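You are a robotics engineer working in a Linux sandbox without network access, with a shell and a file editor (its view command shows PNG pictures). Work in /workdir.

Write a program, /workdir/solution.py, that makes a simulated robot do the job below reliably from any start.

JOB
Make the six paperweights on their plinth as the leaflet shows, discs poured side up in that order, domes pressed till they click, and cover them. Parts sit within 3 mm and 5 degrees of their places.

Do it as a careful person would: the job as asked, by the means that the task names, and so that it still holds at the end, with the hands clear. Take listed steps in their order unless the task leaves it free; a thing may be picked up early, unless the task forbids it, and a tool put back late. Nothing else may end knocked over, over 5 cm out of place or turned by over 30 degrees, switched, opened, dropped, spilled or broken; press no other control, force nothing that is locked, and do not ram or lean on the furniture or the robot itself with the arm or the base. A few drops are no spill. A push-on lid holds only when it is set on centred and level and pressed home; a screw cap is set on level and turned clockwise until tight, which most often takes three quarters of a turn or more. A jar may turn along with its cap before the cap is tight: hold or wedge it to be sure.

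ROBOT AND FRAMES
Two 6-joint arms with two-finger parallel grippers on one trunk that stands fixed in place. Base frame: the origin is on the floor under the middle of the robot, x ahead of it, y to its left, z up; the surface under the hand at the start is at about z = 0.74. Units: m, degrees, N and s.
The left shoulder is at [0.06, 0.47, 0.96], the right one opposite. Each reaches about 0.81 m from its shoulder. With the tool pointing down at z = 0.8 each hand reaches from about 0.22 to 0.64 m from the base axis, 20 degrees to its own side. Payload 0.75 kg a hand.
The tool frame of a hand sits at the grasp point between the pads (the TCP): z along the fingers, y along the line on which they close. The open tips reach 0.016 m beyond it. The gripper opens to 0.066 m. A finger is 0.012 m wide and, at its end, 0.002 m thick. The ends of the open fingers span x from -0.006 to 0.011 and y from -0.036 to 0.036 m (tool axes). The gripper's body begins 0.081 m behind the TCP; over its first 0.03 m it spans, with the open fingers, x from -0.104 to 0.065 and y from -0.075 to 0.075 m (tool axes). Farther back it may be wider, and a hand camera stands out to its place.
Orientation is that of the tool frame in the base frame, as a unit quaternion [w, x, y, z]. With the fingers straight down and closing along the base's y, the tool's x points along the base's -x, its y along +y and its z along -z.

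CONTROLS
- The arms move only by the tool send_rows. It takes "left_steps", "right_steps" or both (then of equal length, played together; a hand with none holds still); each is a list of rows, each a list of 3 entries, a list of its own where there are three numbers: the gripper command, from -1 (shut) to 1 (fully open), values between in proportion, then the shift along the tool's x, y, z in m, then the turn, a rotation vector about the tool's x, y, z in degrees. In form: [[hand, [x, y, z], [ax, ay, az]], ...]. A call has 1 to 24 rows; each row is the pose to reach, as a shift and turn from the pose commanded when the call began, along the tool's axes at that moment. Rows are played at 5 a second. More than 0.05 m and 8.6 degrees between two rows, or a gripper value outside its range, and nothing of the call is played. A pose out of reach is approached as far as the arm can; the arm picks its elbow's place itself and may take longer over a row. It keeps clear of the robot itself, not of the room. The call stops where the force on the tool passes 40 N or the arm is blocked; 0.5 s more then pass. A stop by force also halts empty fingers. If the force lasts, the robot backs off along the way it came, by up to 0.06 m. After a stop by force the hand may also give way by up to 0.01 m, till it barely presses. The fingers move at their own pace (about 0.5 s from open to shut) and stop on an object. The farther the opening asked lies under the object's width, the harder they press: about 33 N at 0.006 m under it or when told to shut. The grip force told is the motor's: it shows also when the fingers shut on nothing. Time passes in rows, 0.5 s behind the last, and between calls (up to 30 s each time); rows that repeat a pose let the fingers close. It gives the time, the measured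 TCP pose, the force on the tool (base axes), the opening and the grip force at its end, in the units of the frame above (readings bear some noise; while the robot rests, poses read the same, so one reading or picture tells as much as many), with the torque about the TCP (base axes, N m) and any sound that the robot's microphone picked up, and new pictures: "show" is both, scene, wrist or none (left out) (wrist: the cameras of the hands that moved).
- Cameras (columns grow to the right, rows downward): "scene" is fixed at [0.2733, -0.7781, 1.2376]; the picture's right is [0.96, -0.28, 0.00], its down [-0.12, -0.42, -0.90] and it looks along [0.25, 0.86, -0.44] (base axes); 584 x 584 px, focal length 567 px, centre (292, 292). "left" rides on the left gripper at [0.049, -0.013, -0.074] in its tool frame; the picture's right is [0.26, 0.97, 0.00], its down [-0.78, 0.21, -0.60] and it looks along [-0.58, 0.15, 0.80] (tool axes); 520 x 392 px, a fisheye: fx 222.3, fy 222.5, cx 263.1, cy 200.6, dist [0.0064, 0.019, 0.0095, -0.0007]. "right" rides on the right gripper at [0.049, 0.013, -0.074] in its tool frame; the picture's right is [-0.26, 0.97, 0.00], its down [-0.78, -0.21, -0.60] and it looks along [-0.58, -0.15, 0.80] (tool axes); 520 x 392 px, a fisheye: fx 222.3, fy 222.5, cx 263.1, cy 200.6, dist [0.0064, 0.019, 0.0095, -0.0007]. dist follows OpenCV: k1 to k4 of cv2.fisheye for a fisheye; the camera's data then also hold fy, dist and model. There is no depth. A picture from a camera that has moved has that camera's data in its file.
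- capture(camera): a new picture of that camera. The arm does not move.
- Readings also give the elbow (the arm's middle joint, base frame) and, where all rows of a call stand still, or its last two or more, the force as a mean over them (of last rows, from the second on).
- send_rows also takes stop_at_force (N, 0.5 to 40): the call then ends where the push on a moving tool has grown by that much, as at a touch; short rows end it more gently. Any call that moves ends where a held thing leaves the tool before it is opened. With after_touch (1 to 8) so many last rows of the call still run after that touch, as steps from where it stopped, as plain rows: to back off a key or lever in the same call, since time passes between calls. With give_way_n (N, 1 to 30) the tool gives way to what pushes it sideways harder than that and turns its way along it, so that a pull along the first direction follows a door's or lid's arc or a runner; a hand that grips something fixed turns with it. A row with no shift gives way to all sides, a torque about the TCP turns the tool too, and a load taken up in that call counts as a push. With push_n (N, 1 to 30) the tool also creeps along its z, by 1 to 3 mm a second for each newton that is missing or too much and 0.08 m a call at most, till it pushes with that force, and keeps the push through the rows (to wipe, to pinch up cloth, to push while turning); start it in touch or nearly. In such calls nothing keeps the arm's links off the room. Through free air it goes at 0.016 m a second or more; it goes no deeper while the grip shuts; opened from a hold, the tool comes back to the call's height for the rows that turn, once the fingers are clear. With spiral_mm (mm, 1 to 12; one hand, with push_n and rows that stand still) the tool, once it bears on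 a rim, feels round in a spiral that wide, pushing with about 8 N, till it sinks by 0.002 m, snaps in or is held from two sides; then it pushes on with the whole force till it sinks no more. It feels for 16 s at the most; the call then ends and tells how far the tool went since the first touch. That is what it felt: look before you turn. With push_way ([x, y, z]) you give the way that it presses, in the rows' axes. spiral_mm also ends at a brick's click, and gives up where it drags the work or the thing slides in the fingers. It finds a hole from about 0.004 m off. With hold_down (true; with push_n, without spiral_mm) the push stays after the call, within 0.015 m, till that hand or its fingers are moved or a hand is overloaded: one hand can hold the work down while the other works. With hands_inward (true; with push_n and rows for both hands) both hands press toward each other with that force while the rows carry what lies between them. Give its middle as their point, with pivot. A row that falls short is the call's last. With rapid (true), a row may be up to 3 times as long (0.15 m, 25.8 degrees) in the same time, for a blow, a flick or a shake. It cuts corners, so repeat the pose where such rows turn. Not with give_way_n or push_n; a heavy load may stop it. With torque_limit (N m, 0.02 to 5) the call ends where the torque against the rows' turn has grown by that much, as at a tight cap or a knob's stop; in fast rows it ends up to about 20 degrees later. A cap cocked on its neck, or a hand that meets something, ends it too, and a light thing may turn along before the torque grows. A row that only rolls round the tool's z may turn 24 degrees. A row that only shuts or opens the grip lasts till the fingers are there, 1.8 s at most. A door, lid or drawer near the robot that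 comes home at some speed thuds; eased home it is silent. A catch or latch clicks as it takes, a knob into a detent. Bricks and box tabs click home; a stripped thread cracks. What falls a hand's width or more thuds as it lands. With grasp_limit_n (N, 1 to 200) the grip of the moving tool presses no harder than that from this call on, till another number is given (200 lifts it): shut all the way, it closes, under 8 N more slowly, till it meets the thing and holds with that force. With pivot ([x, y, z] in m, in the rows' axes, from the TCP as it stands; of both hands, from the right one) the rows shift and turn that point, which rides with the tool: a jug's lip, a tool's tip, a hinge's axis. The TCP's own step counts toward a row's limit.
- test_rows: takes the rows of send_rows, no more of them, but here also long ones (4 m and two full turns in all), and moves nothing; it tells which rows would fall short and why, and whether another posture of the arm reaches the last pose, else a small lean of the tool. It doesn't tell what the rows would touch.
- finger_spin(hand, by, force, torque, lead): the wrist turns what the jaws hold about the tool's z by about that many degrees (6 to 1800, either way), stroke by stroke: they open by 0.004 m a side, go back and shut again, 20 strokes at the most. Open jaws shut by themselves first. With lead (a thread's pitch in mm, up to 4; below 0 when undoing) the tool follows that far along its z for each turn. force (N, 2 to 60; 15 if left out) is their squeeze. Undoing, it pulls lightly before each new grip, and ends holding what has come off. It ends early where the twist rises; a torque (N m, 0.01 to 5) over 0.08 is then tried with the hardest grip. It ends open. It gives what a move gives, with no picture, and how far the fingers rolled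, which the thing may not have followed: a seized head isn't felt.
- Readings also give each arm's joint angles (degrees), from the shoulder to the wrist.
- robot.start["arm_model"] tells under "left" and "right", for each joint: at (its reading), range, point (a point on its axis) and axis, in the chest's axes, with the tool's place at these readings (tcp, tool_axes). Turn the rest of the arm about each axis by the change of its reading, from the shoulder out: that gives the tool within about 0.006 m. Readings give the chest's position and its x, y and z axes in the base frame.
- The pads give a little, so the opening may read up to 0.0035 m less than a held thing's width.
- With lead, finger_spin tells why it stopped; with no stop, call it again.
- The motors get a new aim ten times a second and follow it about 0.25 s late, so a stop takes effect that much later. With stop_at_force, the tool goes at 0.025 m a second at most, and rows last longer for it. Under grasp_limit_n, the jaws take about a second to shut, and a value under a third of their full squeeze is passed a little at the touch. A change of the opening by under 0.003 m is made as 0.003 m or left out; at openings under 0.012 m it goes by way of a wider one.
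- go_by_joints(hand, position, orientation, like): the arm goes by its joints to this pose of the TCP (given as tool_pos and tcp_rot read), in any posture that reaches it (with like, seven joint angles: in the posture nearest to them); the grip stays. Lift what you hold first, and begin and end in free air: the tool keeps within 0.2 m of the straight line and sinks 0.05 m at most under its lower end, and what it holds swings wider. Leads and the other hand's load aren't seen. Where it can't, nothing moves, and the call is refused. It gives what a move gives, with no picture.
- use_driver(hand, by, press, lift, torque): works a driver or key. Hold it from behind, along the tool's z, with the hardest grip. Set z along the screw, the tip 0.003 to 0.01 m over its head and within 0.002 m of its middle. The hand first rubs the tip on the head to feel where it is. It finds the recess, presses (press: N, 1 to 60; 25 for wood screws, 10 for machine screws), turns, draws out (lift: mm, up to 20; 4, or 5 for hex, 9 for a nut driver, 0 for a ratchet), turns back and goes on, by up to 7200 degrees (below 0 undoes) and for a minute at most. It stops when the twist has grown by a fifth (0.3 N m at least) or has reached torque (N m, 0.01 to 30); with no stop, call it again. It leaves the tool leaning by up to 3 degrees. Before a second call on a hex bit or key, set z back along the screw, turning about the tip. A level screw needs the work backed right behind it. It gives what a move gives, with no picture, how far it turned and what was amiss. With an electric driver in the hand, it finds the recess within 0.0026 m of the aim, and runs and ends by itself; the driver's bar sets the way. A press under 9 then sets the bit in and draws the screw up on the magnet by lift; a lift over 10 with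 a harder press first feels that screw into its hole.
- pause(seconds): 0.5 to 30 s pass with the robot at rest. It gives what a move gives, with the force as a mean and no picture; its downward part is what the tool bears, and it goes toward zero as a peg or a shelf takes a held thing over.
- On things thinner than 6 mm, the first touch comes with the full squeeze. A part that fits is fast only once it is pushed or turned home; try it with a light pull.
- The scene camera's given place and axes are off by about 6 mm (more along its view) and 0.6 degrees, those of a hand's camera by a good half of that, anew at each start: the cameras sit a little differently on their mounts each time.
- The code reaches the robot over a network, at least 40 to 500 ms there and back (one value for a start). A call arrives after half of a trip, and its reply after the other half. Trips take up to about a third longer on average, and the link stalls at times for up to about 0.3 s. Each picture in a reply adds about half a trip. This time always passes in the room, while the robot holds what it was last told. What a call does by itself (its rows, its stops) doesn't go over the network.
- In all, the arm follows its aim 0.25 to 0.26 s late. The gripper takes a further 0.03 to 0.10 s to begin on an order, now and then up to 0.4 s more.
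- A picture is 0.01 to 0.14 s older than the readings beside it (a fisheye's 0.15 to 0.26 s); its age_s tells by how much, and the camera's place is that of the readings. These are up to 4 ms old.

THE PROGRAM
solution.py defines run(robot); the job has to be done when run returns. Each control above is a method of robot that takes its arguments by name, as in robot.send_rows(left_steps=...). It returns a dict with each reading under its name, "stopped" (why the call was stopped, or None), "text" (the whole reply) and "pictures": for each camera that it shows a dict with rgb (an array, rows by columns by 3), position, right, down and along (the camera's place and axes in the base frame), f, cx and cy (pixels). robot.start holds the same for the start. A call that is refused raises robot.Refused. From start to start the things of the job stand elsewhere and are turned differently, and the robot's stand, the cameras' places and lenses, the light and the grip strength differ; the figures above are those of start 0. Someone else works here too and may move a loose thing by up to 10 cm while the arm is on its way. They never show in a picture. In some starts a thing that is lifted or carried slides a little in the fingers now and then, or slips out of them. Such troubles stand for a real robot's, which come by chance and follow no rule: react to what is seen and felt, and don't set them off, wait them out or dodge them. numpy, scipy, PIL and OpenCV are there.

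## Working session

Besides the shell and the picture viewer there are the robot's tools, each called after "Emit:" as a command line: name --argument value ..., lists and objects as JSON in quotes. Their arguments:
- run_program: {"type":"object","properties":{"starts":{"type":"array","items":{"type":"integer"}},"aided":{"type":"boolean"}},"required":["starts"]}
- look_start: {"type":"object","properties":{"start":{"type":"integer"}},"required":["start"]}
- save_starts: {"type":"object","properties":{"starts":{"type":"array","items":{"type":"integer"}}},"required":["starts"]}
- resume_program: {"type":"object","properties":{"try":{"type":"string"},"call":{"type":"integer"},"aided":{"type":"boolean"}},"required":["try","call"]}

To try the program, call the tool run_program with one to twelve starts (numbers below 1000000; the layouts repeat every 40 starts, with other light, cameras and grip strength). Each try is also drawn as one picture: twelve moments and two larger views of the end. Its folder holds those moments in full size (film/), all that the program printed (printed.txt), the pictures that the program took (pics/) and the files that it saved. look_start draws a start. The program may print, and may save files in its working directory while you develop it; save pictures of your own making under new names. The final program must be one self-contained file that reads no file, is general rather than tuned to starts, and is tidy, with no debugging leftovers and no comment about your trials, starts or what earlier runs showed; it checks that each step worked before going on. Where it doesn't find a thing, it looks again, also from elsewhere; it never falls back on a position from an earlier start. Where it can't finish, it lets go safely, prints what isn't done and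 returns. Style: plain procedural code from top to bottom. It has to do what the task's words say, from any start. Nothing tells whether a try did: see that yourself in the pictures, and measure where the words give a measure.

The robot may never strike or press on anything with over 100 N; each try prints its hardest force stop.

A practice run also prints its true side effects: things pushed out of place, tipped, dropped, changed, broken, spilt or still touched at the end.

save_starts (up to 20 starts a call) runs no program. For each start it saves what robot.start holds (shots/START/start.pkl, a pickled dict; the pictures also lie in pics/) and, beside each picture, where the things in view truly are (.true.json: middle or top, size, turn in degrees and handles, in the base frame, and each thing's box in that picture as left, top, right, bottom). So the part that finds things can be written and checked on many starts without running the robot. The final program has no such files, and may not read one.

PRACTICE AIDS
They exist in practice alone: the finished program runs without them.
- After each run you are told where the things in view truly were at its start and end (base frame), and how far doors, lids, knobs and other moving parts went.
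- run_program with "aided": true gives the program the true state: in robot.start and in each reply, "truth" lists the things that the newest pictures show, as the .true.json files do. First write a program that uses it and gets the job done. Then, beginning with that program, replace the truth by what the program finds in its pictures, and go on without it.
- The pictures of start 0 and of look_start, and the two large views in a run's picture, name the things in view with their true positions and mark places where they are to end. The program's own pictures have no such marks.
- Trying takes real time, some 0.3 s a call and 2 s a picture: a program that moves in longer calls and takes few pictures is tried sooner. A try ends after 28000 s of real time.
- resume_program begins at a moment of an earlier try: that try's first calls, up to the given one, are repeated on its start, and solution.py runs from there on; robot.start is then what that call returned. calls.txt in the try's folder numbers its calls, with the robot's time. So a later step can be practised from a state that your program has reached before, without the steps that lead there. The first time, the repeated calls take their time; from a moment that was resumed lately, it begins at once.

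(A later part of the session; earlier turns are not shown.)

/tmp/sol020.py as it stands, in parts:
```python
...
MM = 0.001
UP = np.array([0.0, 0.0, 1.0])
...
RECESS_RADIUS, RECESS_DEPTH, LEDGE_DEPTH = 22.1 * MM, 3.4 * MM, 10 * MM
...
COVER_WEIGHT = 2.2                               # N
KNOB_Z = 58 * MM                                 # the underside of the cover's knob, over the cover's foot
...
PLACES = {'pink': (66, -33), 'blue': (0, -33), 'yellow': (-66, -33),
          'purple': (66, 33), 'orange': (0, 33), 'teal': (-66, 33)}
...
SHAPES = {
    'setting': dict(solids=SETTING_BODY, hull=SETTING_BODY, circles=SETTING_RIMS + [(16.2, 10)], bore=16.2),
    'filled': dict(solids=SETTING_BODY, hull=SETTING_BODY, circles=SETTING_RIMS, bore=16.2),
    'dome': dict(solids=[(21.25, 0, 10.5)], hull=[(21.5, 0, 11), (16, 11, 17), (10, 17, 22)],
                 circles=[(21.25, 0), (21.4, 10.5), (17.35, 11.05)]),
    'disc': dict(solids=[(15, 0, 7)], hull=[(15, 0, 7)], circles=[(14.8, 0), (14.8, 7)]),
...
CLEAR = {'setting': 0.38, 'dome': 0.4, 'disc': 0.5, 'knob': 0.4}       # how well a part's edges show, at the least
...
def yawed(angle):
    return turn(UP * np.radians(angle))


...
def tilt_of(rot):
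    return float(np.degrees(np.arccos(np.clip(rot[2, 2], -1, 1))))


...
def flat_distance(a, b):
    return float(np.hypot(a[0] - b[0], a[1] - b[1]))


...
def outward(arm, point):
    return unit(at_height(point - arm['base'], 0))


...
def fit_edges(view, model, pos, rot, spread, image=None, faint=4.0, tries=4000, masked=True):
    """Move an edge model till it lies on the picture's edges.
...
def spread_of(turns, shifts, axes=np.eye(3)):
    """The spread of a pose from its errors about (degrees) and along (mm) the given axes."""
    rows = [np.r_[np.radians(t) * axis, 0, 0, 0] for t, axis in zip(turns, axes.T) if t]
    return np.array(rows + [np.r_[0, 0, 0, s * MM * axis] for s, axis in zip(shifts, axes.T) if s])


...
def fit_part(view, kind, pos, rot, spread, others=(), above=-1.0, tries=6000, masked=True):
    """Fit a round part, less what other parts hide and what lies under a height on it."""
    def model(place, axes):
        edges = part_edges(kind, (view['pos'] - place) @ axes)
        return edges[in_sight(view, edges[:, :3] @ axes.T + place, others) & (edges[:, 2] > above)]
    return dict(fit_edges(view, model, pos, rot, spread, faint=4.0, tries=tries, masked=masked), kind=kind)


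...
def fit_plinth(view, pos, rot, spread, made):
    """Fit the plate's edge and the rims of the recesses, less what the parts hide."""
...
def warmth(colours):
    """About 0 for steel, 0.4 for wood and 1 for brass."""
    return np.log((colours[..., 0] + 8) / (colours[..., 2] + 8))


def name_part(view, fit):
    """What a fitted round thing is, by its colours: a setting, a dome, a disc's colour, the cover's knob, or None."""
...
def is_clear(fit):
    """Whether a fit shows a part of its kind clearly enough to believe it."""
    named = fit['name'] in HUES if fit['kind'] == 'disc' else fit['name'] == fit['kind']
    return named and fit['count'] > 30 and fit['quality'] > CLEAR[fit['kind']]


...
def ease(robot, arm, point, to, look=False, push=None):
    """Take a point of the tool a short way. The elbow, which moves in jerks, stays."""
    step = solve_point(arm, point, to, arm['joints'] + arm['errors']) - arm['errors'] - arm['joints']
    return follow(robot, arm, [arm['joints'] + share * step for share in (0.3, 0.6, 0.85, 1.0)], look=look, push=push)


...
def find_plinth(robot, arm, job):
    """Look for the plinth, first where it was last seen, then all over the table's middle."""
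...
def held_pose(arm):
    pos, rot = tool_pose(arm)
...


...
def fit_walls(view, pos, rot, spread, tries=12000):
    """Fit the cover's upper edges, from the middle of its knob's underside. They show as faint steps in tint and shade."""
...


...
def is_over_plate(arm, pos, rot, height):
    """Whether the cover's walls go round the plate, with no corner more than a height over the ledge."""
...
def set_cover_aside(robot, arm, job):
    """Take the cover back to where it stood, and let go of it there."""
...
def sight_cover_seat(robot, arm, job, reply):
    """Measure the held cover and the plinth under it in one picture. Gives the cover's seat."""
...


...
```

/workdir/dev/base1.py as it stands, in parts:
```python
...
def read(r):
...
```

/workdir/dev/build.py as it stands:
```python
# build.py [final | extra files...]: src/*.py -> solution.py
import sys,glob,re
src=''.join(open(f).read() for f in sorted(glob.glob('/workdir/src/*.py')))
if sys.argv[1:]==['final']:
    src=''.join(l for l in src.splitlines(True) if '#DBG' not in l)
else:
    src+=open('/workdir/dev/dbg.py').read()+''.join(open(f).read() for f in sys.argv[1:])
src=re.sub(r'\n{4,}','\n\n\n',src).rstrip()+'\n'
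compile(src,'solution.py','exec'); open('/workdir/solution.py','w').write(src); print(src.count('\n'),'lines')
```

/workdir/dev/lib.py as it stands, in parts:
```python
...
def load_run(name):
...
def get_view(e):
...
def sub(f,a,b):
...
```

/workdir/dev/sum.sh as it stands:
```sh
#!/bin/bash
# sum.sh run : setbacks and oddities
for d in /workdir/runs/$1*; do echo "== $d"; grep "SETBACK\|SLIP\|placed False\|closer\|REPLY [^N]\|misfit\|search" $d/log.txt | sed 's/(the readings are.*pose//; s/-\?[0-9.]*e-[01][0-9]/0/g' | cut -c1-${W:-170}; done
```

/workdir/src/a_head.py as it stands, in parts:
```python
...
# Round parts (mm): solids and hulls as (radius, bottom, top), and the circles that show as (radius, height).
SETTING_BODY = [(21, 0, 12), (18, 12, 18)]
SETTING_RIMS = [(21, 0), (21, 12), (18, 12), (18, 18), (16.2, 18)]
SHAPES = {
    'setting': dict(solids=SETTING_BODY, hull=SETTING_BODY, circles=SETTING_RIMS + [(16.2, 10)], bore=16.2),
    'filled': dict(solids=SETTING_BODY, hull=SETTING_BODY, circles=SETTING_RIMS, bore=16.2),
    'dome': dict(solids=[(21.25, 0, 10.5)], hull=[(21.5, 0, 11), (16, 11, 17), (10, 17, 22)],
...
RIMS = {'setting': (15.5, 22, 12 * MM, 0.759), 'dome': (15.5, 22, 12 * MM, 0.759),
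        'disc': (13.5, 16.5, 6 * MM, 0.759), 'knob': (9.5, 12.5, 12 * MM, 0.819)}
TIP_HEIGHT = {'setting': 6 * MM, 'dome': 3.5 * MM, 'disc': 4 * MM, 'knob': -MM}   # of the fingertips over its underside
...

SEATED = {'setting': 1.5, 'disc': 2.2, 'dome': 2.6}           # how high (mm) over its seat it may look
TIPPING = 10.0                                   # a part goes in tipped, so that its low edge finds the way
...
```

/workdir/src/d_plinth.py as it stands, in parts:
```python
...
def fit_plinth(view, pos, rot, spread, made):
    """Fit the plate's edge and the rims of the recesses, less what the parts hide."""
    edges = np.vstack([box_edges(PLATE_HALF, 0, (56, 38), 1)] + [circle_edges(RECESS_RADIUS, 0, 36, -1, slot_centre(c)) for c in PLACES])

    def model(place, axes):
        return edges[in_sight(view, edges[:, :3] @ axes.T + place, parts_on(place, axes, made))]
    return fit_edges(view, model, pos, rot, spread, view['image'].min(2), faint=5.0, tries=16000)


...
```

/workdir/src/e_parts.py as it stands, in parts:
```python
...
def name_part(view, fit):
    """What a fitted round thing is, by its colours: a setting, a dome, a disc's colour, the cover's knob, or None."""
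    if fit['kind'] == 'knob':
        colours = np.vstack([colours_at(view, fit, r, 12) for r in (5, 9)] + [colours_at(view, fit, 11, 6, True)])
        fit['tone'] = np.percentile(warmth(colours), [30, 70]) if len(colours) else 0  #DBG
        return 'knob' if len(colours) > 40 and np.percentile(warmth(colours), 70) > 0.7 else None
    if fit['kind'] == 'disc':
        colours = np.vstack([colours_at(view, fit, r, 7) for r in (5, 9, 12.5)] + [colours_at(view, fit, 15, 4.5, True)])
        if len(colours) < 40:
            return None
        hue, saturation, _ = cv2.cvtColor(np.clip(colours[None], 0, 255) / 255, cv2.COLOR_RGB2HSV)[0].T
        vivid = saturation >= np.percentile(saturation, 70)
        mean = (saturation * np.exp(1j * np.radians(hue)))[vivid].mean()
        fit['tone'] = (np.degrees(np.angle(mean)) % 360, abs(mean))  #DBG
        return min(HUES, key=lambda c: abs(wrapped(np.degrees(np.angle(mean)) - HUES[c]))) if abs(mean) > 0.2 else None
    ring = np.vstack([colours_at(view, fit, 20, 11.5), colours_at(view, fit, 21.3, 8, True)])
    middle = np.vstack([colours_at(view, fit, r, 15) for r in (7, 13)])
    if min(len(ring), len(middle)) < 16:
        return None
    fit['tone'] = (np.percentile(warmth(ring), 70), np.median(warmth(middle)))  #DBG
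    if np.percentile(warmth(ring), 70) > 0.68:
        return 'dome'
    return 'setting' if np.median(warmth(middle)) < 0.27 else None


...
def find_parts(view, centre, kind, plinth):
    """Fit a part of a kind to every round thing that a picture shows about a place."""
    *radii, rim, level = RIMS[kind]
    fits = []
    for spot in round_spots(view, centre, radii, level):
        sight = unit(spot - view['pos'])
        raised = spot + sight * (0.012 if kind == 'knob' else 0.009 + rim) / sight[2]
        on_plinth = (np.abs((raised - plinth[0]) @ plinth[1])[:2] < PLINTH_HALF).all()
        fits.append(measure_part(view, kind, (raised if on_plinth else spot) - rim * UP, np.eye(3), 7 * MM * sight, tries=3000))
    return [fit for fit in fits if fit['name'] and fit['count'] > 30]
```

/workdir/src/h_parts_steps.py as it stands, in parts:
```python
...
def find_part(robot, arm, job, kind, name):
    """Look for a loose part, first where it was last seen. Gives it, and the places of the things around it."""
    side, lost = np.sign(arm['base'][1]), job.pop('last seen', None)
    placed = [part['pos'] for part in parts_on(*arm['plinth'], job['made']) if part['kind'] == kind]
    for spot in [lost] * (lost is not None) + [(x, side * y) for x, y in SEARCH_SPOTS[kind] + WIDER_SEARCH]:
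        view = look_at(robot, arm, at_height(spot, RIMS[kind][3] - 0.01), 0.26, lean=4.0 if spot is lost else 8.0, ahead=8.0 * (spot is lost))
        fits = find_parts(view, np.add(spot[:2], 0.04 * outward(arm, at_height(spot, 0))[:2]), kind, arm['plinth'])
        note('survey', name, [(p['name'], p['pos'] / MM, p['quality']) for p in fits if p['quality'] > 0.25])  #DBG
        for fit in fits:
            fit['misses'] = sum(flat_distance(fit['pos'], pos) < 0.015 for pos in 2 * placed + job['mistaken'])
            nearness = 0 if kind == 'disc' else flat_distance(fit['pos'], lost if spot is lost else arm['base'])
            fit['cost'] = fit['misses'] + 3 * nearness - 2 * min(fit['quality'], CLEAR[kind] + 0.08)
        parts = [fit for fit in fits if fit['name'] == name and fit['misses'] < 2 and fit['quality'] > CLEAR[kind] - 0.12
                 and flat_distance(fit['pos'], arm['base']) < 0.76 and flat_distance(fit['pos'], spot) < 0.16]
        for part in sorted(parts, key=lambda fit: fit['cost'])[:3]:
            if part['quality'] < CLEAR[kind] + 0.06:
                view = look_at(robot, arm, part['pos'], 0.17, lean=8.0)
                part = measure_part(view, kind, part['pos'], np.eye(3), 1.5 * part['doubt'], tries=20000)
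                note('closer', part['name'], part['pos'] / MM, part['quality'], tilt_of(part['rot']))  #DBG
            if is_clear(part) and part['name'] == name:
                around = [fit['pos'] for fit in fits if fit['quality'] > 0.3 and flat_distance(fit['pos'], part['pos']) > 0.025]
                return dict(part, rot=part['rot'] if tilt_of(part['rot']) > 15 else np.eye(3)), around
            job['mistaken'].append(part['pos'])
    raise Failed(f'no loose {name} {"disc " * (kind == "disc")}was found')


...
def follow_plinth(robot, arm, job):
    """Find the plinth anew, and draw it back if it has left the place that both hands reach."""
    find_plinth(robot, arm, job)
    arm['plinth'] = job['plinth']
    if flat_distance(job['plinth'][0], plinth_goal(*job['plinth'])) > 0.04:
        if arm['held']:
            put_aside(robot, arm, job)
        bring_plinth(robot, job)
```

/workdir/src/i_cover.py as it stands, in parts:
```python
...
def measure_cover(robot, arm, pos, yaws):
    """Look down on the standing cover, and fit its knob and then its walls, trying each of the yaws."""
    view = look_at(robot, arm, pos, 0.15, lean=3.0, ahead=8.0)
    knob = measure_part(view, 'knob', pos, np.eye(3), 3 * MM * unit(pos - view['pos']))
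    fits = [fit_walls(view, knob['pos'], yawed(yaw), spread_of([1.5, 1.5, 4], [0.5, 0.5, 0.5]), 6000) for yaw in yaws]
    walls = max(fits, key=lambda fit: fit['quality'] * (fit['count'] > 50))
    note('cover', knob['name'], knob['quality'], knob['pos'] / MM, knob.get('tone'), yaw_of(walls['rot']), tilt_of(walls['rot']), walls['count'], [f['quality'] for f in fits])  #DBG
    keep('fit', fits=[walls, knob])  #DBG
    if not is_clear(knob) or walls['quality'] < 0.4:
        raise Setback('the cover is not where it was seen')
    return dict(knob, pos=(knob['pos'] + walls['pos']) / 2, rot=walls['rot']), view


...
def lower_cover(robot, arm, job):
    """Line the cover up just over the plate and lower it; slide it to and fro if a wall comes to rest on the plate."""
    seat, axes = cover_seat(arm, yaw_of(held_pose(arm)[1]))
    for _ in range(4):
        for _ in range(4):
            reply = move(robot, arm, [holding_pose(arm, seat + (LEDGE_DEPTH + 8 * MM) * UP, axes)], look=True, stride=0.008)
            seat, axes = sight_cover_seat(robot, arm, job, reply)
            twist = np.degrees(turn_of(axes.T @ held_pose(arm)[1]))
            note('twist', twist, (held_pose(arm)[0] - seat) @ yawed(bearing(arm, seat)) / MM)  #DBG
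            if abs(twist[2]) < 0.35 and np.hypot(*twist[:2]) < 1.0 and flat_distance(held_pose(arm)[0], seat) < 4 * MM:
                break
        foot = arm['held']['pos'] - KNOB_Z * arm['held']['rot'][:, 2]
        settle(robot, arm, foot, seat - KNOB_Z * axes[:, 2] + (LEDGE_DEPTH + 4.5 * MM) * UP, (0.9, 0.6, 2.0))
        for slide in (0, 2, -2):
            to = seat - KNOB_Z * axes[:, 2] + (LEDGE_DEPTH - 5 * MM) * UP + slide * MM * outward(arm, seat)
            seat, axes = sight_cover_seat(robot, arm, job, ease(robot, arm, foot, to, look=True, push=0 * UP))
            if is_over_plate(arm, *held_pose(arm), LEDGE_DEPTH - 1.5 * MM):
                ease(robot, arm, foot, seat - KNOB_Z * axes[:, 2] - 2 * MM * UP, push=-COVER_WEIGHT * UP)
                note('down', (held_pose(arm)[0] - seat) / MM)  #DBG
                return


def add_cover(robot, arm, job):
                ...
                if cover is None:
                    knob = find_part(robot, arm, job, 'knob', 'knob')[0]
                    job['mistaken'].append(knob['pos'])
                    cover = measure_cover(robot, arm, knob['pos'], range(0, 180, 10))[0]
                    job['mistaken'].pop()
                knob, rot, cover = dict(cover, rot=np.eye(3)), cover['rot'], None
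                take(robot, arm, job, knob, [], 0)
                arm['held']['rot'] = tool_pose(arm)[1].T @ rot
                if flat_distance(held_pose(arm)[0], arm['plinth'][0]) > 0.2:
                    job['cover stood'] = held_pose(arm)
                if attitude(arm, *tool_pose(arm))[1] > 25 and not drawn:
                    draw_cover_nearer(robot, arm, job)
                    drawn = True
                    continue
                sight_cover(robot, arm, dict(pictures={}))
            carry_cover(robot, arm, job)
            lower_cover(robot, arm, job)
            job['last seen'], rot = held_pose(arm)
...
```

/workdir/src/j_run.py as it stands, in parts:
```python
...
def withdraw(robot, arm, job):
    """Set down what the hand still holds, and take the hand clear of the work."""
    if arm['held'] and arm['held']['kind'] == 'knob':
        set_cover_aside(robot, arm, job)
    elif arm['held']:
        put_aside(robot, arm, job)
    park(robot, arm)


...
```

View /workdir/v/a.png

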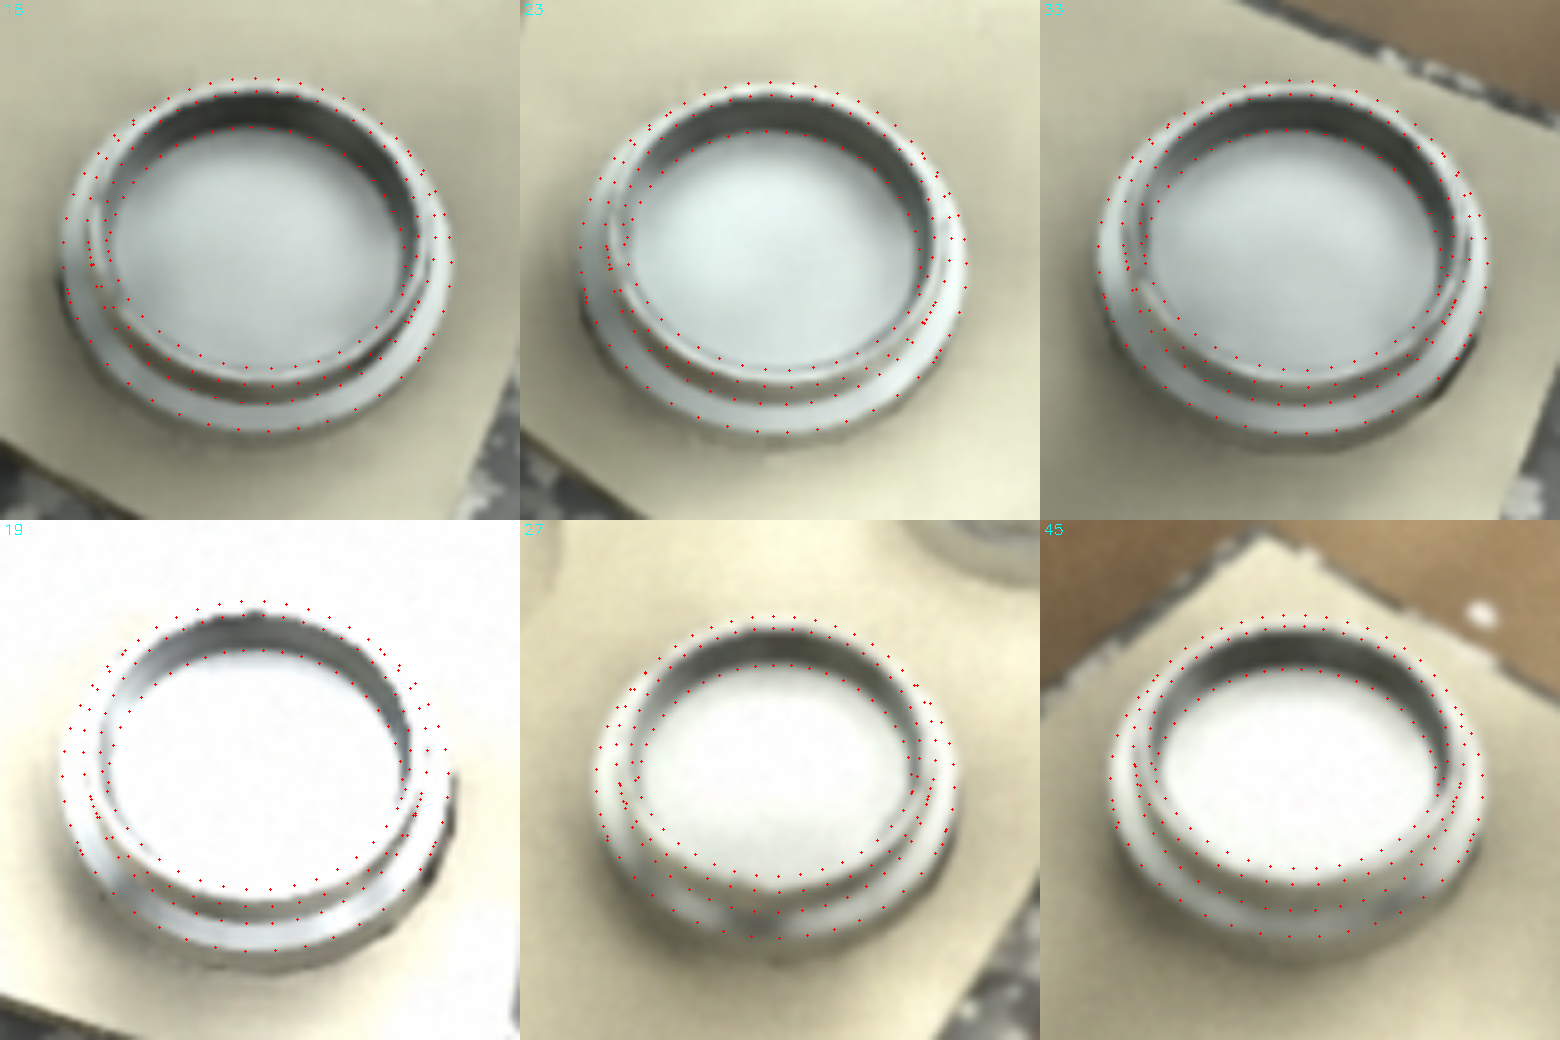

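```bash
cd /workdir; cat > dev/t13.py <<'E'
exec(open('/workdir/dev/lib.py').read())
D=[];H=[]
for run in ('020_start7','020_start2','015','017_start7'):
    V,K=load_run(run)
    for k in K:
        f=k.get('fit') or (k.get('fits') or [None])[0]
        if k['tag'] not in('placed','hover') or f is None or f['kind']!='setting': continue
        V[k['n']]['arm']['held']=None; v=get_view(V[k['n']])
        if k['tag']=='placed':
            P=k['fits'][1]; z=((f['pos']-P['pos'])@P['rot'])[2]; D.append((v,f['pos']-(z+RECESS_DEPTH)*P['rot'][:,2],P['rot']))
        elif tilt_of(f['rot'])<5 and f['quality']>.45: H.append((v,f['pos']))
H=H[::2]; print(len(D),len(H))
def setp(p):
    r1,z1,r3,z3,r4,z5=p
    SHAPES['setting'].update(solids=[(r1,0,z1),(r3,z1,z3)],circles=[(r1,0),(r1,z1),(r3,z1),(r3,z3),(r4,z3),(r4,z5)],bore=r4)
def score(p):
    setp(p)
    a=np.mean([fit_part(v,'setting',s,R,spread_of([0,0,0],[1.2,1.2,.2]),(),RECESS_DEPTH,tries=1200)['quality'] for v,s,R in D])
    b=np.mean([fit_part(v,'setting',s,np.eye(3),spread_of([.3,.3,0],[1,1,1]),tries=1200)['quality'] for v,s in H])
    return (a+b)/2
def bias(p):
    setp(p); o=[]
    for v,s,R in D:
        l=fit_part(v,'setting',s,R,spread_of([0,0,0],[1.2,1.2,.5]),(),RECESS_DEPTH)
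        f=fit_part(v,'setting',s+3*MM*UP,R,spread_of([7,7,0],[3,3,3]),(),RECESS_DEPTH,tries=24000); o.append((l['quality'],f['quality']-l['quality'],(f['pos']-s)[2]/MM,tilt_of(R.T@f['rot'])))
    print(np.mean(o,0),np.max(o,0))
p=np.array([21,12,18,18,16.2,10.]); bias(p); b=score(p)
for step in (1,.5,.5):
    for i,s in enumerate((.2,.6,.2,.6,.2,.6)):
        for d in (1,-1):
            q=p.copy(); q[i]+=d*s*step; c=score(q)
            if c>b: p,b=q,c; break
    print(p,b)
bias(p)
E
time python3 dev/t13.py
```

```text
22 13
[0.57 0.05 1.02 2.41] [0.72 0.1  2.81 4.57]
[21.  11.4 18.  18.6 16.  10. ] 0.5831441401282124
[21.1 11.7 18.1 18.6 15.9 10. ] 0.5903747116527972
[21.1 11.7 18.1 18.6 15.9 10. ] 0.5903747116527972
[0.61 0.01 0.39 1.2 ] [0.73 0.05 1.85 2.36]
real	0m19.353s
user	0m31.815s
sys	0m0.395s
```

```bash
cd /workdir; cat > /tmp/e.py <<'E'
exec(open('/workdir/dev/lib.py').read())
sub('a_','''SETTING_BODY = [(21, 0, 12), (18, 12, 18)]
SETTING_RIMS = [(21, 0), (21, 12), (18, 12), (18, 18), (16.2, 18)]
''','''SETTING_BODY = [(21.1, 0, 11.7), (18.1, 11.7, 18.6)]
SETTING_RIMS = [(21.1, 0), (21.1, 11.7), (18.1, 11.7), (18.1, 18.6), (15.9, 18.6)]
''')
sub('a_',"circles=SETTING_RIMS + [(16.2, 10)], bore=16.2),","circles=SETTING_RIMS + [(15.9, 10)], bore=15.9),")
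sub('a_',"circles=SETTING_RIMS, bore=16.2),","circles=SETTING_RIMS, bore=15.9),")
sub('a_',"SEATED = {'setting': 1.5, 'disc': 2.2, 'dome': 2.6} ","SEATED = {'setting': 1.4, 'disc': 2.9, 'dome': 3.1} ")
sub('a_',"'knob': (9.5, 12.5, 12 * MM, 0.819)","'knob': (9.5, 13.5, 12 * MM, 0.819)")
sub('e_','''    if np.percentile(warmth(ring), 70) > 0.68:
        return 'dome'
''','''    if np.percentile(1 - (ring[:, 2] + 8) / (ring[:, 1] + 8), 70) > 0.33 and np.percentile(warmth(ring), 70) > np.median(warmth(middle)) + 0.33:
        return 'dome'
''')
sub('e_',"np.eye(3), 7 * MM * sight, tries=3000))","np.eye(3), (14 if kind == 'knob' else 7) * MM * sight, tries=3000))")
sub('d_',"return fit_edges(view, model, pos, rot, spread, view['image'].min(2), faint=5.0, tries=16000)",
"""finished = sum(len(kinds) for kinds in made.values()) == 18       # the cover may then dim the plate
    return fit_edges(view, model, pos, rot, spread, view['image'].min(2), faint=2.5 if finished else 5.0, tries=16000)""")
sub('h_',"fit['cost'] = fit['misses'] + 3 * nearness - 2 * min(fit['quality'], CLEAR[kind] + 0.08)","fit['cost'] = fit['misses'] + (not is_clear(fit)) + 3 * nearness - 2 * min(fit['quality'], CLEAR[kind] + 0.08)")
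sub('h_','''    find_plinth(robot, arm, job)
    arm['plinth'] = job['plinth']
''','''    if arm['held'] and arm['held']['kind'] == 'knob':
        set_cover_aside(robot, arm, job)
    find_plinth(robot, arm, job)
    arm['plinth'] = job['plinth']
''')
sub('i_','''        for slide in (0, 2, -2):
            to = seat - KNOB_Z * axes[:, 2] + (LEDGE_DEPTH - 5 * MM) * UP + slide * MM * outward(arm, seat)
            seat, axes = sight_cover_seat(robot, arm, job, ease(robot, arm, foot, to, look=True, push=0 * UP))
            if is_over_plate(arm, *held_pose(arm), LEDGE_DEPTH - 1.5 * MM):
                ease(robot, arm, foot, seat - KNOB_Z * axes[:, 2] - 2 * MM * UP, push=-COVER_WEIGHT * UP)
''','''        way, beyond = outward(arm, seat), 0.7 * MM
        for _ in range(3):
            to = seat - KNOB_Z * axes[:, 2] + (LEDGE_DEPTH - 5 * MM) * UP - beyond * way
            seat, axes = sight_cover_seat(robot, arm, job, ease(robot, arm, foot, to, look=True, push=0 * UP))
            pos, rot = held_pose(arm)
            beyond = np.clip((pos - KNOB_Z * rot[:, 2] - seat + KNOB_Z * axes[:, 2]) @ way, -2 * MM, 2 * MM)
            if is_over_plate(arm, pos, rot, LEDGE_DEPTH - 1.5 * MM):
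                ease(robot, arm, foot, seat - KNOB_Z * axes[:, 2] - 2 * MM * UP - 0.7 * MM * way, push=-COVER_WEIGHT * UP)
''')
sub('i_','''    fits = [fit_walls(view, knob['pos'], yawed(yaw), spread_of([1.5, 1.5, 4], [0.5, 0.5, 0.5]), 6000) for yaw in yaws]
    walls = max(fits, key=lambda fit: fit['quality'] * (fit['count'] > 50))
''','''    for tilt, tries in ((1.5, 6000), (8, 40000)):
        fits = [fit_walls(view, knob['pos'], yawed(yaw), spread_of([tilt, tilt, 4], [0.5, 0.5, 0.5]), tries) for yaw in yaws]
        walls = max(fits, key=lambda fit: fit['quality'] * (fit['count'] > 50))
        if walls['quality'] > 0.45:
            break
''')
sub('i_','''                if flat_distance(held_pose(arm)[0], arm['plinth'][0]) > 0.2:
''','''                if 'cover stood' not in job or flat_distance(held_pose(arm)[0], arm['plinth'][0]) > 0.25:
''')
E
python3 /tmp/e.py; python3 dev/build.py; cat > /tmp/t.py <<'E'
exec(open('/workdir/dev/lib.py').read())
V,K=load_run('020_start7'); made={c:['setting','disc','dome'] for c in PLACES}
for n in (121,122,123,124,130,131):
    v=get_view(V[n]); P=V[n]['arm']['plinth']
    f=fit_plinth(v,*P,spread_of([0.5, 0.5, 0.8], [2.5, 2.5, 1.5]),made); g=fit_plinth(v,P[0]+[.02,.015,0],P[1],spread_of([0.5, 0.5, 0.8], [2.5, 2.5, 1.5]),made); print(n,f['quality'],f['count'],g['quality'])
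for run in ('020_start7','020_start2'):
  V,K=load_run(run)
  print([ (f['kind'][:3],name_part(get_view(V[k['n']]),f)) for k in K if k['tag'] in('placed','hover') for f in [k.get('fit') or k['fits'][0]] if f['kind'] in('dome','setting') and name_part(get_view(V[k['n']]),f)!=f['kind']])
E
python3 /tmp/t.py
```

```text
1440 lines
121 0.6643700195690838 224 0.2849344088111959
122 0.6291008249613149 179 0.10618354469373688
123 0.5114193938280953 168 0.11532270965406909
124 0.4732727502026605 171 0.1340175348657254
130 0.6271377939410564 163 0.09885887882191775
131 0.7530375350401756 219 0.15686059418505652
[]
[]
```

Emit:
run_program --starts '[0,1,3,4,13]'

```text
start 0: the program ran to its end; ended at 950 s after 463 calls; force stops 0; side effects: none; picture: runs/021_start0/film.png
truly, at the start (base frame, m): slate plinth middle [0.523, 0.032, 0.752], turned 6.0 degrees; metal setting middle [0.453, 0.274, 0.758], turned -90.0 degrees; teal poured disc middle [0.443, -0.295, 0.759], turned -88.0 degrees; metal setting middle [0.418, 0.2, 0.758], turned -96.0 degrees; orange poured disc middle [0.501, -0.293, 0.759], turned -88.0 degrees; metal setting middle [0.525, 0.274, 0.758], turned -90.0 degrees; purple poured disc middle [0.439, -0.171, 0.759], turned -88.0 degrees; metal setting middle [0.525, 0.202, 0.758], turned -90.0 degrees; yellow poured disc middle [0.499, -0.231, 0.759], turned -88.0 degrees; metal setting middle [0.597, 0.274, 0.758], turned -90.0 degrees; blue poured disc middle [0.496, -0.169, 0.759], turned -88.0 degrees; metal setting middle [0.597, 0.202, 0.758], turned -90.0 degrees; pink poured disc middle [0.441, -0.233, 0.759], turned -88.0 degrees; clear cover middle [0.624, -0.227, 0.784], turned -88.0 degrees; glass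 dome middle [0.416, 0.413, 0.76], turned 28.0 degrees; glass dome middle [0.453, 0.346, 0.76], turned -90.0 degrees
truly, at the end (base frame, m): slate plinth middle [0.332, 0.024, 0.752], turned 6.0 degrees; teal poured disc middle [0.403, -0.004, 0.775], turned -63.0 degrees; metal setting middle [0.33, 0.057, 0.77], turned -121.0 degrees; orange poured disc middle [0.336, -0.01, 0.775], turned -38.0 degrees; metal setting middle [0.395, 0.063, 0.77], turned -122.0 degrees; purple poured disc middle [0.269, -0.018, 0.775], turned -136.0 degrees; metal setting middle [0.269, -0.017, 0.77], turned -127.0 degrees; yellow poured disc middle [0.394, 0.062, 0.775], turned -59.0 degrees; metal setting middle [0.336, -0.01, 0.77], turned -134.0 degrees; blue poured disc middle [0.33, 0.057, 0.775], turned -57.0 degrees; metal setting middle [0.403, -0.003, 0.77], turned -118.0 degrees; clear cover middle [0.333, 0.024, 0.791], turned 6.0 degrees; glass dome middle [0.33, 0.057, 0.784], turned -131.0 degrees; glass dome middle [0.395, 0.063, 0.784], turned -133.0 degrees; glass dome middle [0.269, -0.017, 0.784], turned -141.0 degrees; glass dome middle [0.336, -0.01, 0.784], turned -109.0 degrees

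start 1: the program ran to its end; ended at 872 s after 425 calls; force stops 0; side effects: none; picture: runs/021_start1/film.png
truly, at the start (base frame, m): slate plinth middle [0.546, -0.033, 0.752], turned -76.0 degrees; metal setting middle [0.503, 0.224, 0.758], turned -90.0 degrees; teal poured disc middle [0.49, -0.357, 0.759], turned -90.0 degrees; metal setting middle [0.503, 0.152, 0.758], turned -90.0 degrees; orange poured disc middle [0.548, -0.357, 0.759], turned -90.0 degrees; metal setting middle [0.575, 0.224, 0.758], turned -90.0 degrees; purple poured disc middle [0.49, -0.233, 0.759], turned -90.0 degrees; metal setting middle [0.575, 0.152, 0.758], turned -90.0 degrees; yellow poured disc middle [0.548, -0.295, 0.759], turned -90.0 degrees; metal setting middle [0.647, 0.224, 0.758], turned -90.0 degrees; blue poured disc middle [0.548, -0.233, 0.759], turned -90.0 degrees; metal setting middle [0.676, 0.156, 0.758], turned -114.0 degrees; pink poured disc middle [0.49, -0.295, 0.759], turned -90.0 degrees; clear cover middle [0.673, -0.295, 0.784], turned -90.0 degrees; glass dome middle [0.48, 0.386, 0.76], turned -172.0 degrees; glass dome middle [0.503, 0.296, 0.76], turned -90.0 degrees
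truly, at the end (base frame, m): slate plinth middle [0.284, -0.003, 0.752], turned -87.0 degrees; metal setting middle [0.254, -0.072, 0.77], turned -118.0 degrees; teal poured disc middle [0.312, 0.065, 0.775], turned -43.0 degrees; metal setting middle [0.252, -0.005, 0.77], turned -121.0 degrees; orange poured disc middle [0.317, -0.002, 0.775], turned -26.0 degrees; metal setting middle [0.248, 0.06, 0.77], turned -127.0 degrees; purple poured disc middle [0.321, -0.068, 0.775], turned -61.0 degrees; metal setting middle [0.32, -0.068, 0.77], turned -127.0 degrees; yellow poured disc middle [0.248, 0.06, 0.775], turned -45.0 degrees; metal setting middle [0.317, -0.002, 0.77], turned -128.0 degrees; blue poured disc middle [0.253, -0.005, 0.775], turned -48.0 degrees; metal setting middle [0.312, 0.066, 0.77], turned -143.0 degrees; pink poured disc middle [0.253, -0.072, 0.775], turned -44.0 degrees; clear cover middle [0.284, -0.001, 0.791], turned -87.0 degrees; glass dome middle [0.254, -0.072, 0.784], turned 134.0 degrees; glass dome middle [0.252, -0.005, 0.784], turned -137.0 degrees

start 3: the program ran to its end; ended at 1155 s after 479 calls; force stops 0; side effects: none; picture: runs/021_start3/film.png
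truly, at the start (base frame, m): slate plinth middle [0.592, -0.038, 0.752], turned -76.0 degrees; metal setting middle [0.517, 0.219, 0.758], turned 16.0 degrees; teal poured disc middle [0.54, -0.357, 0.759], turned -90.0 degrees; metal setting middle [0.553, 0.152, 0.758], turned -90.0 degrees; orange poured disc middle [0.598, -0.357, 0.759], turned -90.0 degrees; metal setting middle [0.604, 0.218, 0.758], turned 24.0 degrees; purple poured disc middle [0.54, -0.233, 0.759], turned -90.0 degrees; metal setting middle [0.625, 0.152, 0.758], turned -90.0 degrees; yellow poured disc middle [0.598, -0.295, 0.759], turned -90.0 degrees; metal setting middle [0.697, 0.224, 0.758], turned -90.0 degrees; blue poured disc middle [0.598, -0.233, 0.759], turned -90.0 degrees; metal setting middle [0.697, 0.152, 0.758], turned -90.0 degrees; pink poured disc middle [0.54, -0.295, 0.759], turned -90.0 degrees; clear cover middle [0.723, -0.295, 0.784], turned -90.0 degrees; glass dome middle [0.52, 0.394, 0.758], turned -5.0 degrees; glass dome middle [0.519, 0.306, 0.76], turned -139.0 degrees
truly, at the end (base frame, m): slate plinth middle [0.286, -0.009, 0.752], turned -90.0 degrees; metal setting middle [0.252, -0.076, 0.77], turned -24.0 degrees; teal poured disc middle [0.318, 0.056, 0.775], turned -72.0 degrees; metal setting middle [0.254, -0.01, 0.77], turned -104.0 degrees; orange poured disc middle [0.317, -0.009, 0.775], turned -14.0 degrees; metal setting middle [0.253, 0.056, 0.77], turned -20.0 degrees; purple poured disc middle [0.318, -0.076, 0.775], turned -54.0 degrees; metal setting middle [0.318, -0.076, 0.77], turned -123.0 degrees; yellow poured disc middle [0.253, 0.057, 0.775], turned -46.0 degrees; metal setting middle [0.318, -0.009, 0.77],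 turned -128.0 degrees; blue poured disc middle [0.254, -0.011, 0.775], turned -178.0 degrees; metal setting middle [0.319, 0.057, 0.77], turned -131.0 degrees; pink poured disc middle [0.252, -0.076, 0.775], turned -42.0 degrees; clear cover middle [0.723, -0.295, 0.784], turned -90.0 degrees; glass dome middle [0.252, -0.076, 0.784], turned -37.0 degrees; glass dome middle [0.254, -0.01, 0.784], turned 171.0 degrees
Stopped: no loose knob was found. Not done: cover.

start 4: the program ran to its end; ended at 834 s after 406 calls; force stops 1, the hardest at 40 N; side effects: none; picture: runs/021_start4/film.png
truly, at the start (base frame, m): slate plinth middle [0.488, -0.052, 0.752], turned -2.0 degrees; metal setting middle [0.483, 0.231, 0.758], turned 106.0 degrees; teal poured disc middle [0.483, -0.341, 0.759], turned -96.0 degrees; metal setting middle [0.498, 0.152, 0.758], turned -90.0 degrees; orange poured disc middle [0.541, -0.348, 0.759], turned -96.0 degrees; metal setting middle [0.569, 0.225, 0.758], turned -90.0 degrees; purple poured disc middle [0.497, -0.218, 0.759], turned -96.0 degrees; metal setting middle [0.57, 0.153, 0.758], turned -90.0 degrees; yellow poured disc middle [0.547, -0.286, 0.759], turned -96.0 degrees; metal setting middle [0.641, 0.225, 0.758], turned -90.0 degrees; blue poured disc middle [0.554, -0.224, 0.759], turned -96.0 degrees; metal setting middle [0.652, 0.142, 0.758], turned -66.0 degrees; pink poured disc middle [0.49, -0.28, 0.759], turned -96.0 degrees; clear cover middle [0.672, -0.3, 0.784], turned -96.0 degrees; glass dome middle [0.496, 0.368, 0.76], turned -90.0 degrees; glass dome middle [0.497, 0.296, 0.76], turned -90.0 degrees
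truly, at the end (base frame, m): slate plinth middle [0.327, -0.015, 0.752], turned -5.0 degrees; metal setting middle [0.391, -0.054, 0.77], turned 73.0 degrees; teal poured disc middle [0.264, 0.024, 0.775], turned -42.0 degrees; metal setting middle [0.325, -0.049, 0.77], turned -122.0 degrees; orange poured disc middle [0.331, 0.017, 0.775], turned -23.0 degrees; metal setting middle [0.257, -0.043, 0.77], turned -127.0 degrees; metal setting middle [0.395, 0.011, 0.77], turned -113.0 degrees; yellow poured disc middle [0.257, -0.043, 0.775], turned -49.0 degrees; metal setting middle [0.331, 0.016, 0.77], turned -126.0 degrees; blue poured disc middle [0.325, -0.049, 0.775], turned -67.0 degrees; metal setting middle [0.265, 0.024, 0.77], turned -102.0 degrees; pink poured disc middle [0.391, -0.055, 0.775], turned -128.0 degrees; clear cover middle [0.327, -0.015, 0.791], turned -5.0 degrees; glass dome middle [0.391, -0.054, 0.784], turned -133.0 degrees; glass dome middle [0.325, -0.049, 0.784], turned -134.0 degrees; glass dome middle [0.257, -0.043, 0.784], turned -140.0 degrees

start 13: the program ran to its end; ended at 994 s after 440 calls; force stops 1, the hardest at 40 N; side effects: none; picture: runs/021_start13/film.png
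truly, at the start (base frame, m): slate plinth middle [0.569, 0.007, 0.752], turned -79.0 degrees; metal setting middle [0.553, 0.274, 0.758], turned -90.0 degrees; teal poured disc middle [0.54, -0.307, 0.759], turned -90.0 degrees; metal setting middle [0.553, 0.202, 0.758], turned -90.0 degrees; orange poured disc middle [0.598, -0.307, 0.759], turned -90.0 degrees; metal setting middle [0.625, 0.274, 0.758], turned -90.0 degrees; purple poured disc middle [0.54, -0.183, 0.759], turned -90.0 degrees; metal setting middle [0.628, 0.188, 0.758], turned -61.0 degrees; yellow poured disc middle [0.598, -0.245, 0.759], turned -90.0 degrees; metal setting middle [0.697, 0.274, 0.758], turned -90.0 degrees; blue poured disc middle [0.598, -0.183, 0.759], turned -90.0 degrees; metal setting middle [0.697, 0.202, 0.758], turned -90.0 degrees; pink poured disc middle [0.54, -0.245, 0.759], turned -90.0 degrees; clear cover middle [0.723, -0.245, 0.784], turned -90.0 degrees; glass dome middle [0.529, 0.399, 0.76], turned 10.0 degrees; glass dome middle [0.537, 0.332, 0.76], turned 178.0 degrees
truly, at the end (base frame, m): slate plinth middle [0.327, 0.006, 0.752], turned -58.0 degrees; metal setting middle [0.333, -0.069, 0.77], turned -134.0 degrees; teal poured disc middle [0.319, 0.078, 0.775], turned -46.0 degrees; metal setting middle [0.3, -0.012, 0.77], turned -128.0 degrees; orange poured disc middle [0.357, 0.024, 0.775], turned -48.0 degrees; metal setting middle [0.263, 0.043, 0.77], turned -137.0 degrees; purple poured disc middle [0.389, -0.033, 0.775], turned -9.0 degrees; metal setting middle [0.389, -0.034, 0.77], turned -96.0 degrees; yellow poured disc middle [0.264, 0.043, 0.775], turned -49.0 degrees; metal setting middle [0.356, 0.024, 0.77], turned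 -131.0 degrees; metal setting middle [0.319, 0.078, 0.77], turned -121.0 degrees; pink poured disc middle [0.334, -0.069, 0.775], turned -61.0 degrees; clear cover middle [0.327, 0.008, 0.791], turned -58.0 degrees; glass dome middle [0.333, -0.069, 0.784], turned -43.0 degrees; glass dome middle [0.3, -0.012, 0.784], turned 129.0 degrees; glass dome middle [0.263, 0.043, 0.784], turned 115.0 degrees
```

```bash
cd /workdir; W=200 dev/sum.sh 021 | grep -v "search"; grep -A30 "===== cover" runs/021_start3/log.txt | grep -v " miss " | cut -c1-200 | head -30
```

```text
== /workdir/runs/021_start0
c354 v110 SETBACK the dome does not go in
c383 v119 SETBACK the dome does not go in
c409 v127 SETBACK the dome does not go in
c455 v141    misfit [-0.93 -0.52 8.31] [-0.10 -0.46 0.07] -0.753 [7.62 7.39 9.23 8.99]
c456 v142    misfit [0.09 0.99 6.22] [0.26 -0.71 -0.38] 0.419 [4.69 5.30 7.15 7.76]
c460 v143    misfit [-1.19 -0.22 -1.07] [0.02 -0.17 0.37] -0.0509 [-1.38 -1.33 -0.80 -0.75]
== /workdir/runs/021_start1
c92 v29 REPLY stopped in row 5 (left hand): the held thing left the tool; the commanded pose is now the measured one (stopped in row 5 (left hand): the held thing left the tool; the commanded pose is 
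c92 v29 SLIP [531.8 186.7 834.1]
c139 v48 SETBACK the setting needs another grip
c415 v134    misfit [3.31 0.67 8.89] [-0.21 0.27 0.32] 1.9 [9.61 9.12 8.66 8.17]
c416 v135    misfit [0.91 1.51 6.90] [-0.12 1.02 0.06] -0.0236 [8.82 8.54 5.28 5.00]
c417 v136    misfit [2.25 -0.16 5.99] [-0.27 0.83 0.10] 0.0424 [7.74 7.13 4.87 4.26]
c421 v137    misfit [1.34 -0.89 -0.39] [0.26 0.02 0.11] -0.0574 [-0.67 -0.05 -0.72 -0.11]
== /workdir/runs/021_start13
c11 v3 REPLY stopped in row 5 (left hand): the held thing left the tool; the commanded pose is now the measured one (stopped in row 5 (left hand): the held thing left the tool; the commanded pose is n
c13 v3 REPLY stopped in row 1 (left hand): the force on the tool passed its limit at 40 N  is now the measured one) (-0.9 -0.3 0.9)
c63 v22 SETBACK the setting does not go in
c119 v41 SETBACK the setting needs another grip
c140 v49 closer setting [689.9 274.1 751.2] 0.534 0.273
c154 v56 closer dome [529.4 332.1 753.0] 0.519 7.4
c433 v137    misfit [2.11 -0.18 6.26] [-0.40 0.71 -0.45] 0.427 [7.96 7.03 5.50 4.57]
c437 v138    misfit [1.76 -1.45 -0.48] [0.62 0.05 0.19] 0.431 [-1.11 0.34 -1.29 0.16]
== /workdir/runs/021_start3
c61 v19 REPLY stopped in row 8 (left hand): the held thing left the tool; the commanded pose is now the measured one (stopped in row 8 (left hand): the held thing left the tool; the commanded pose is 
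c61 v19 SLIP [429.3 128.1 836.9]
c106 v37 SETBACK the setting is not where it was seen
c141 v51 SETBACK the setting needs another grip
c152 v54 REPLY stopped in row 5 (left hand): the held thing left the tool; the commanded pose is now the measured one (stopped in row 5 (left hand): the held thing left the tool; the commanded pose is
c152 v54 SLIP [337.6 166.8 837.7]
c195 v71 placed False disc blue None (0.313 44 [-1.50 1.01 0.19] 0) (0.555 44 [3.31 -0.50 6.62] 10.6)
c196 v72 placed False disc blue None (0.314 44 [-1.87 0.45 0.18] 0) (0.42 44 [-0.95 0.24 2.50] 6.9)
c209 v79 REPLY stopped in row 5 (right hand): the held thing left the tool; the commanded pose is now the measured one (stopped in row 5 (right hand): the held thing left the tool; the commanded pose 
c209 v79 SLIP [429.2 3.50 830.0]
c269 v103 SETBACK the disc does not go in
c467 v160 closer knob [729.0 -287.5 788.7] 0.362 0.299
c469 v162 closer knob [726.3 -288.3 793.5] 0.365 0.368
== /workdir/runs/021_start4
c285 v93 closer dome [584.5 299.7 750.5] 0.601 0.411
c361 v114 REPLY stopped in row 5 (right hand): the force on the tool passed its limit at 40 N  is now the measured one) (5.4 2.4 -1.4)
c361 v114 SETBACK the arm was stopped on its way
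c374 v120    misfit [7.26 -4.37 8.64] [1.04 0.58 1.06] 6.4 [8.43 10.9 6.44 8.87]
c375 v121    misfit [6.46 -4.19 8.89] [0.81 0.58 0.80] 5.3 [8.95 10.9 6.95 8.85]
c376 v122    misfit [6.01 -3.92 8.92] [0.45 0.24 0.67] 5.0 [8.82 9.87 7.99 9.03]
c383 v124    misfit [1.38 -1.12 6.21] [0.09 0.03 -0.09] -0.0582 [6.16 6.38 6.04 6.26]
c387 v125    misfit [-1.23 -0.26 1.32] [1.22 -2.69 1.24] 1.6 [-4.67 -1.91 4.71 7.46]
c398 v130    misfit [-0.69 -0.15 4.87] [-0.23 -0.02 -0.19] -0.61 [5.10 4.56 5.17 4.64]
c402 v131    misfit [-1.25 -0.79 0.24] [0.93 -1.18 1.10] 0.585 [-2.87 -0.73 1.25 3.39]
c465 v158 ===== cover
c466 v159 survey knob ((knob [720.0 -288.4 799.2] 0.42))
c467 v160 closer knob [729.0 -287.5 788.7] 0.362 0.299
c468 v161 survey knob ((knob [721.9 -289.0 796.8] 0.406))
c469 v162 closer knob [726.3 -288.3 793.5] 0.365 0.368
c470 v163 survey knob ((knob [717.2 -288.7 795.7] 0.4))
c471 v164 survey knob ((knob [266.8 -72.0 815.9] 0.506) (knob [321.2 -71.3 813.2] 0.459))
c472 v165 survey knob ()
c473 v166 survey knob ()
c474 v167 survey knob ()
c475 v168 survey knob ((knob [249.0 -133.0 808.5] 0.435))
c476 v169 survey knob ()
c477 v170 survey knob ()
```

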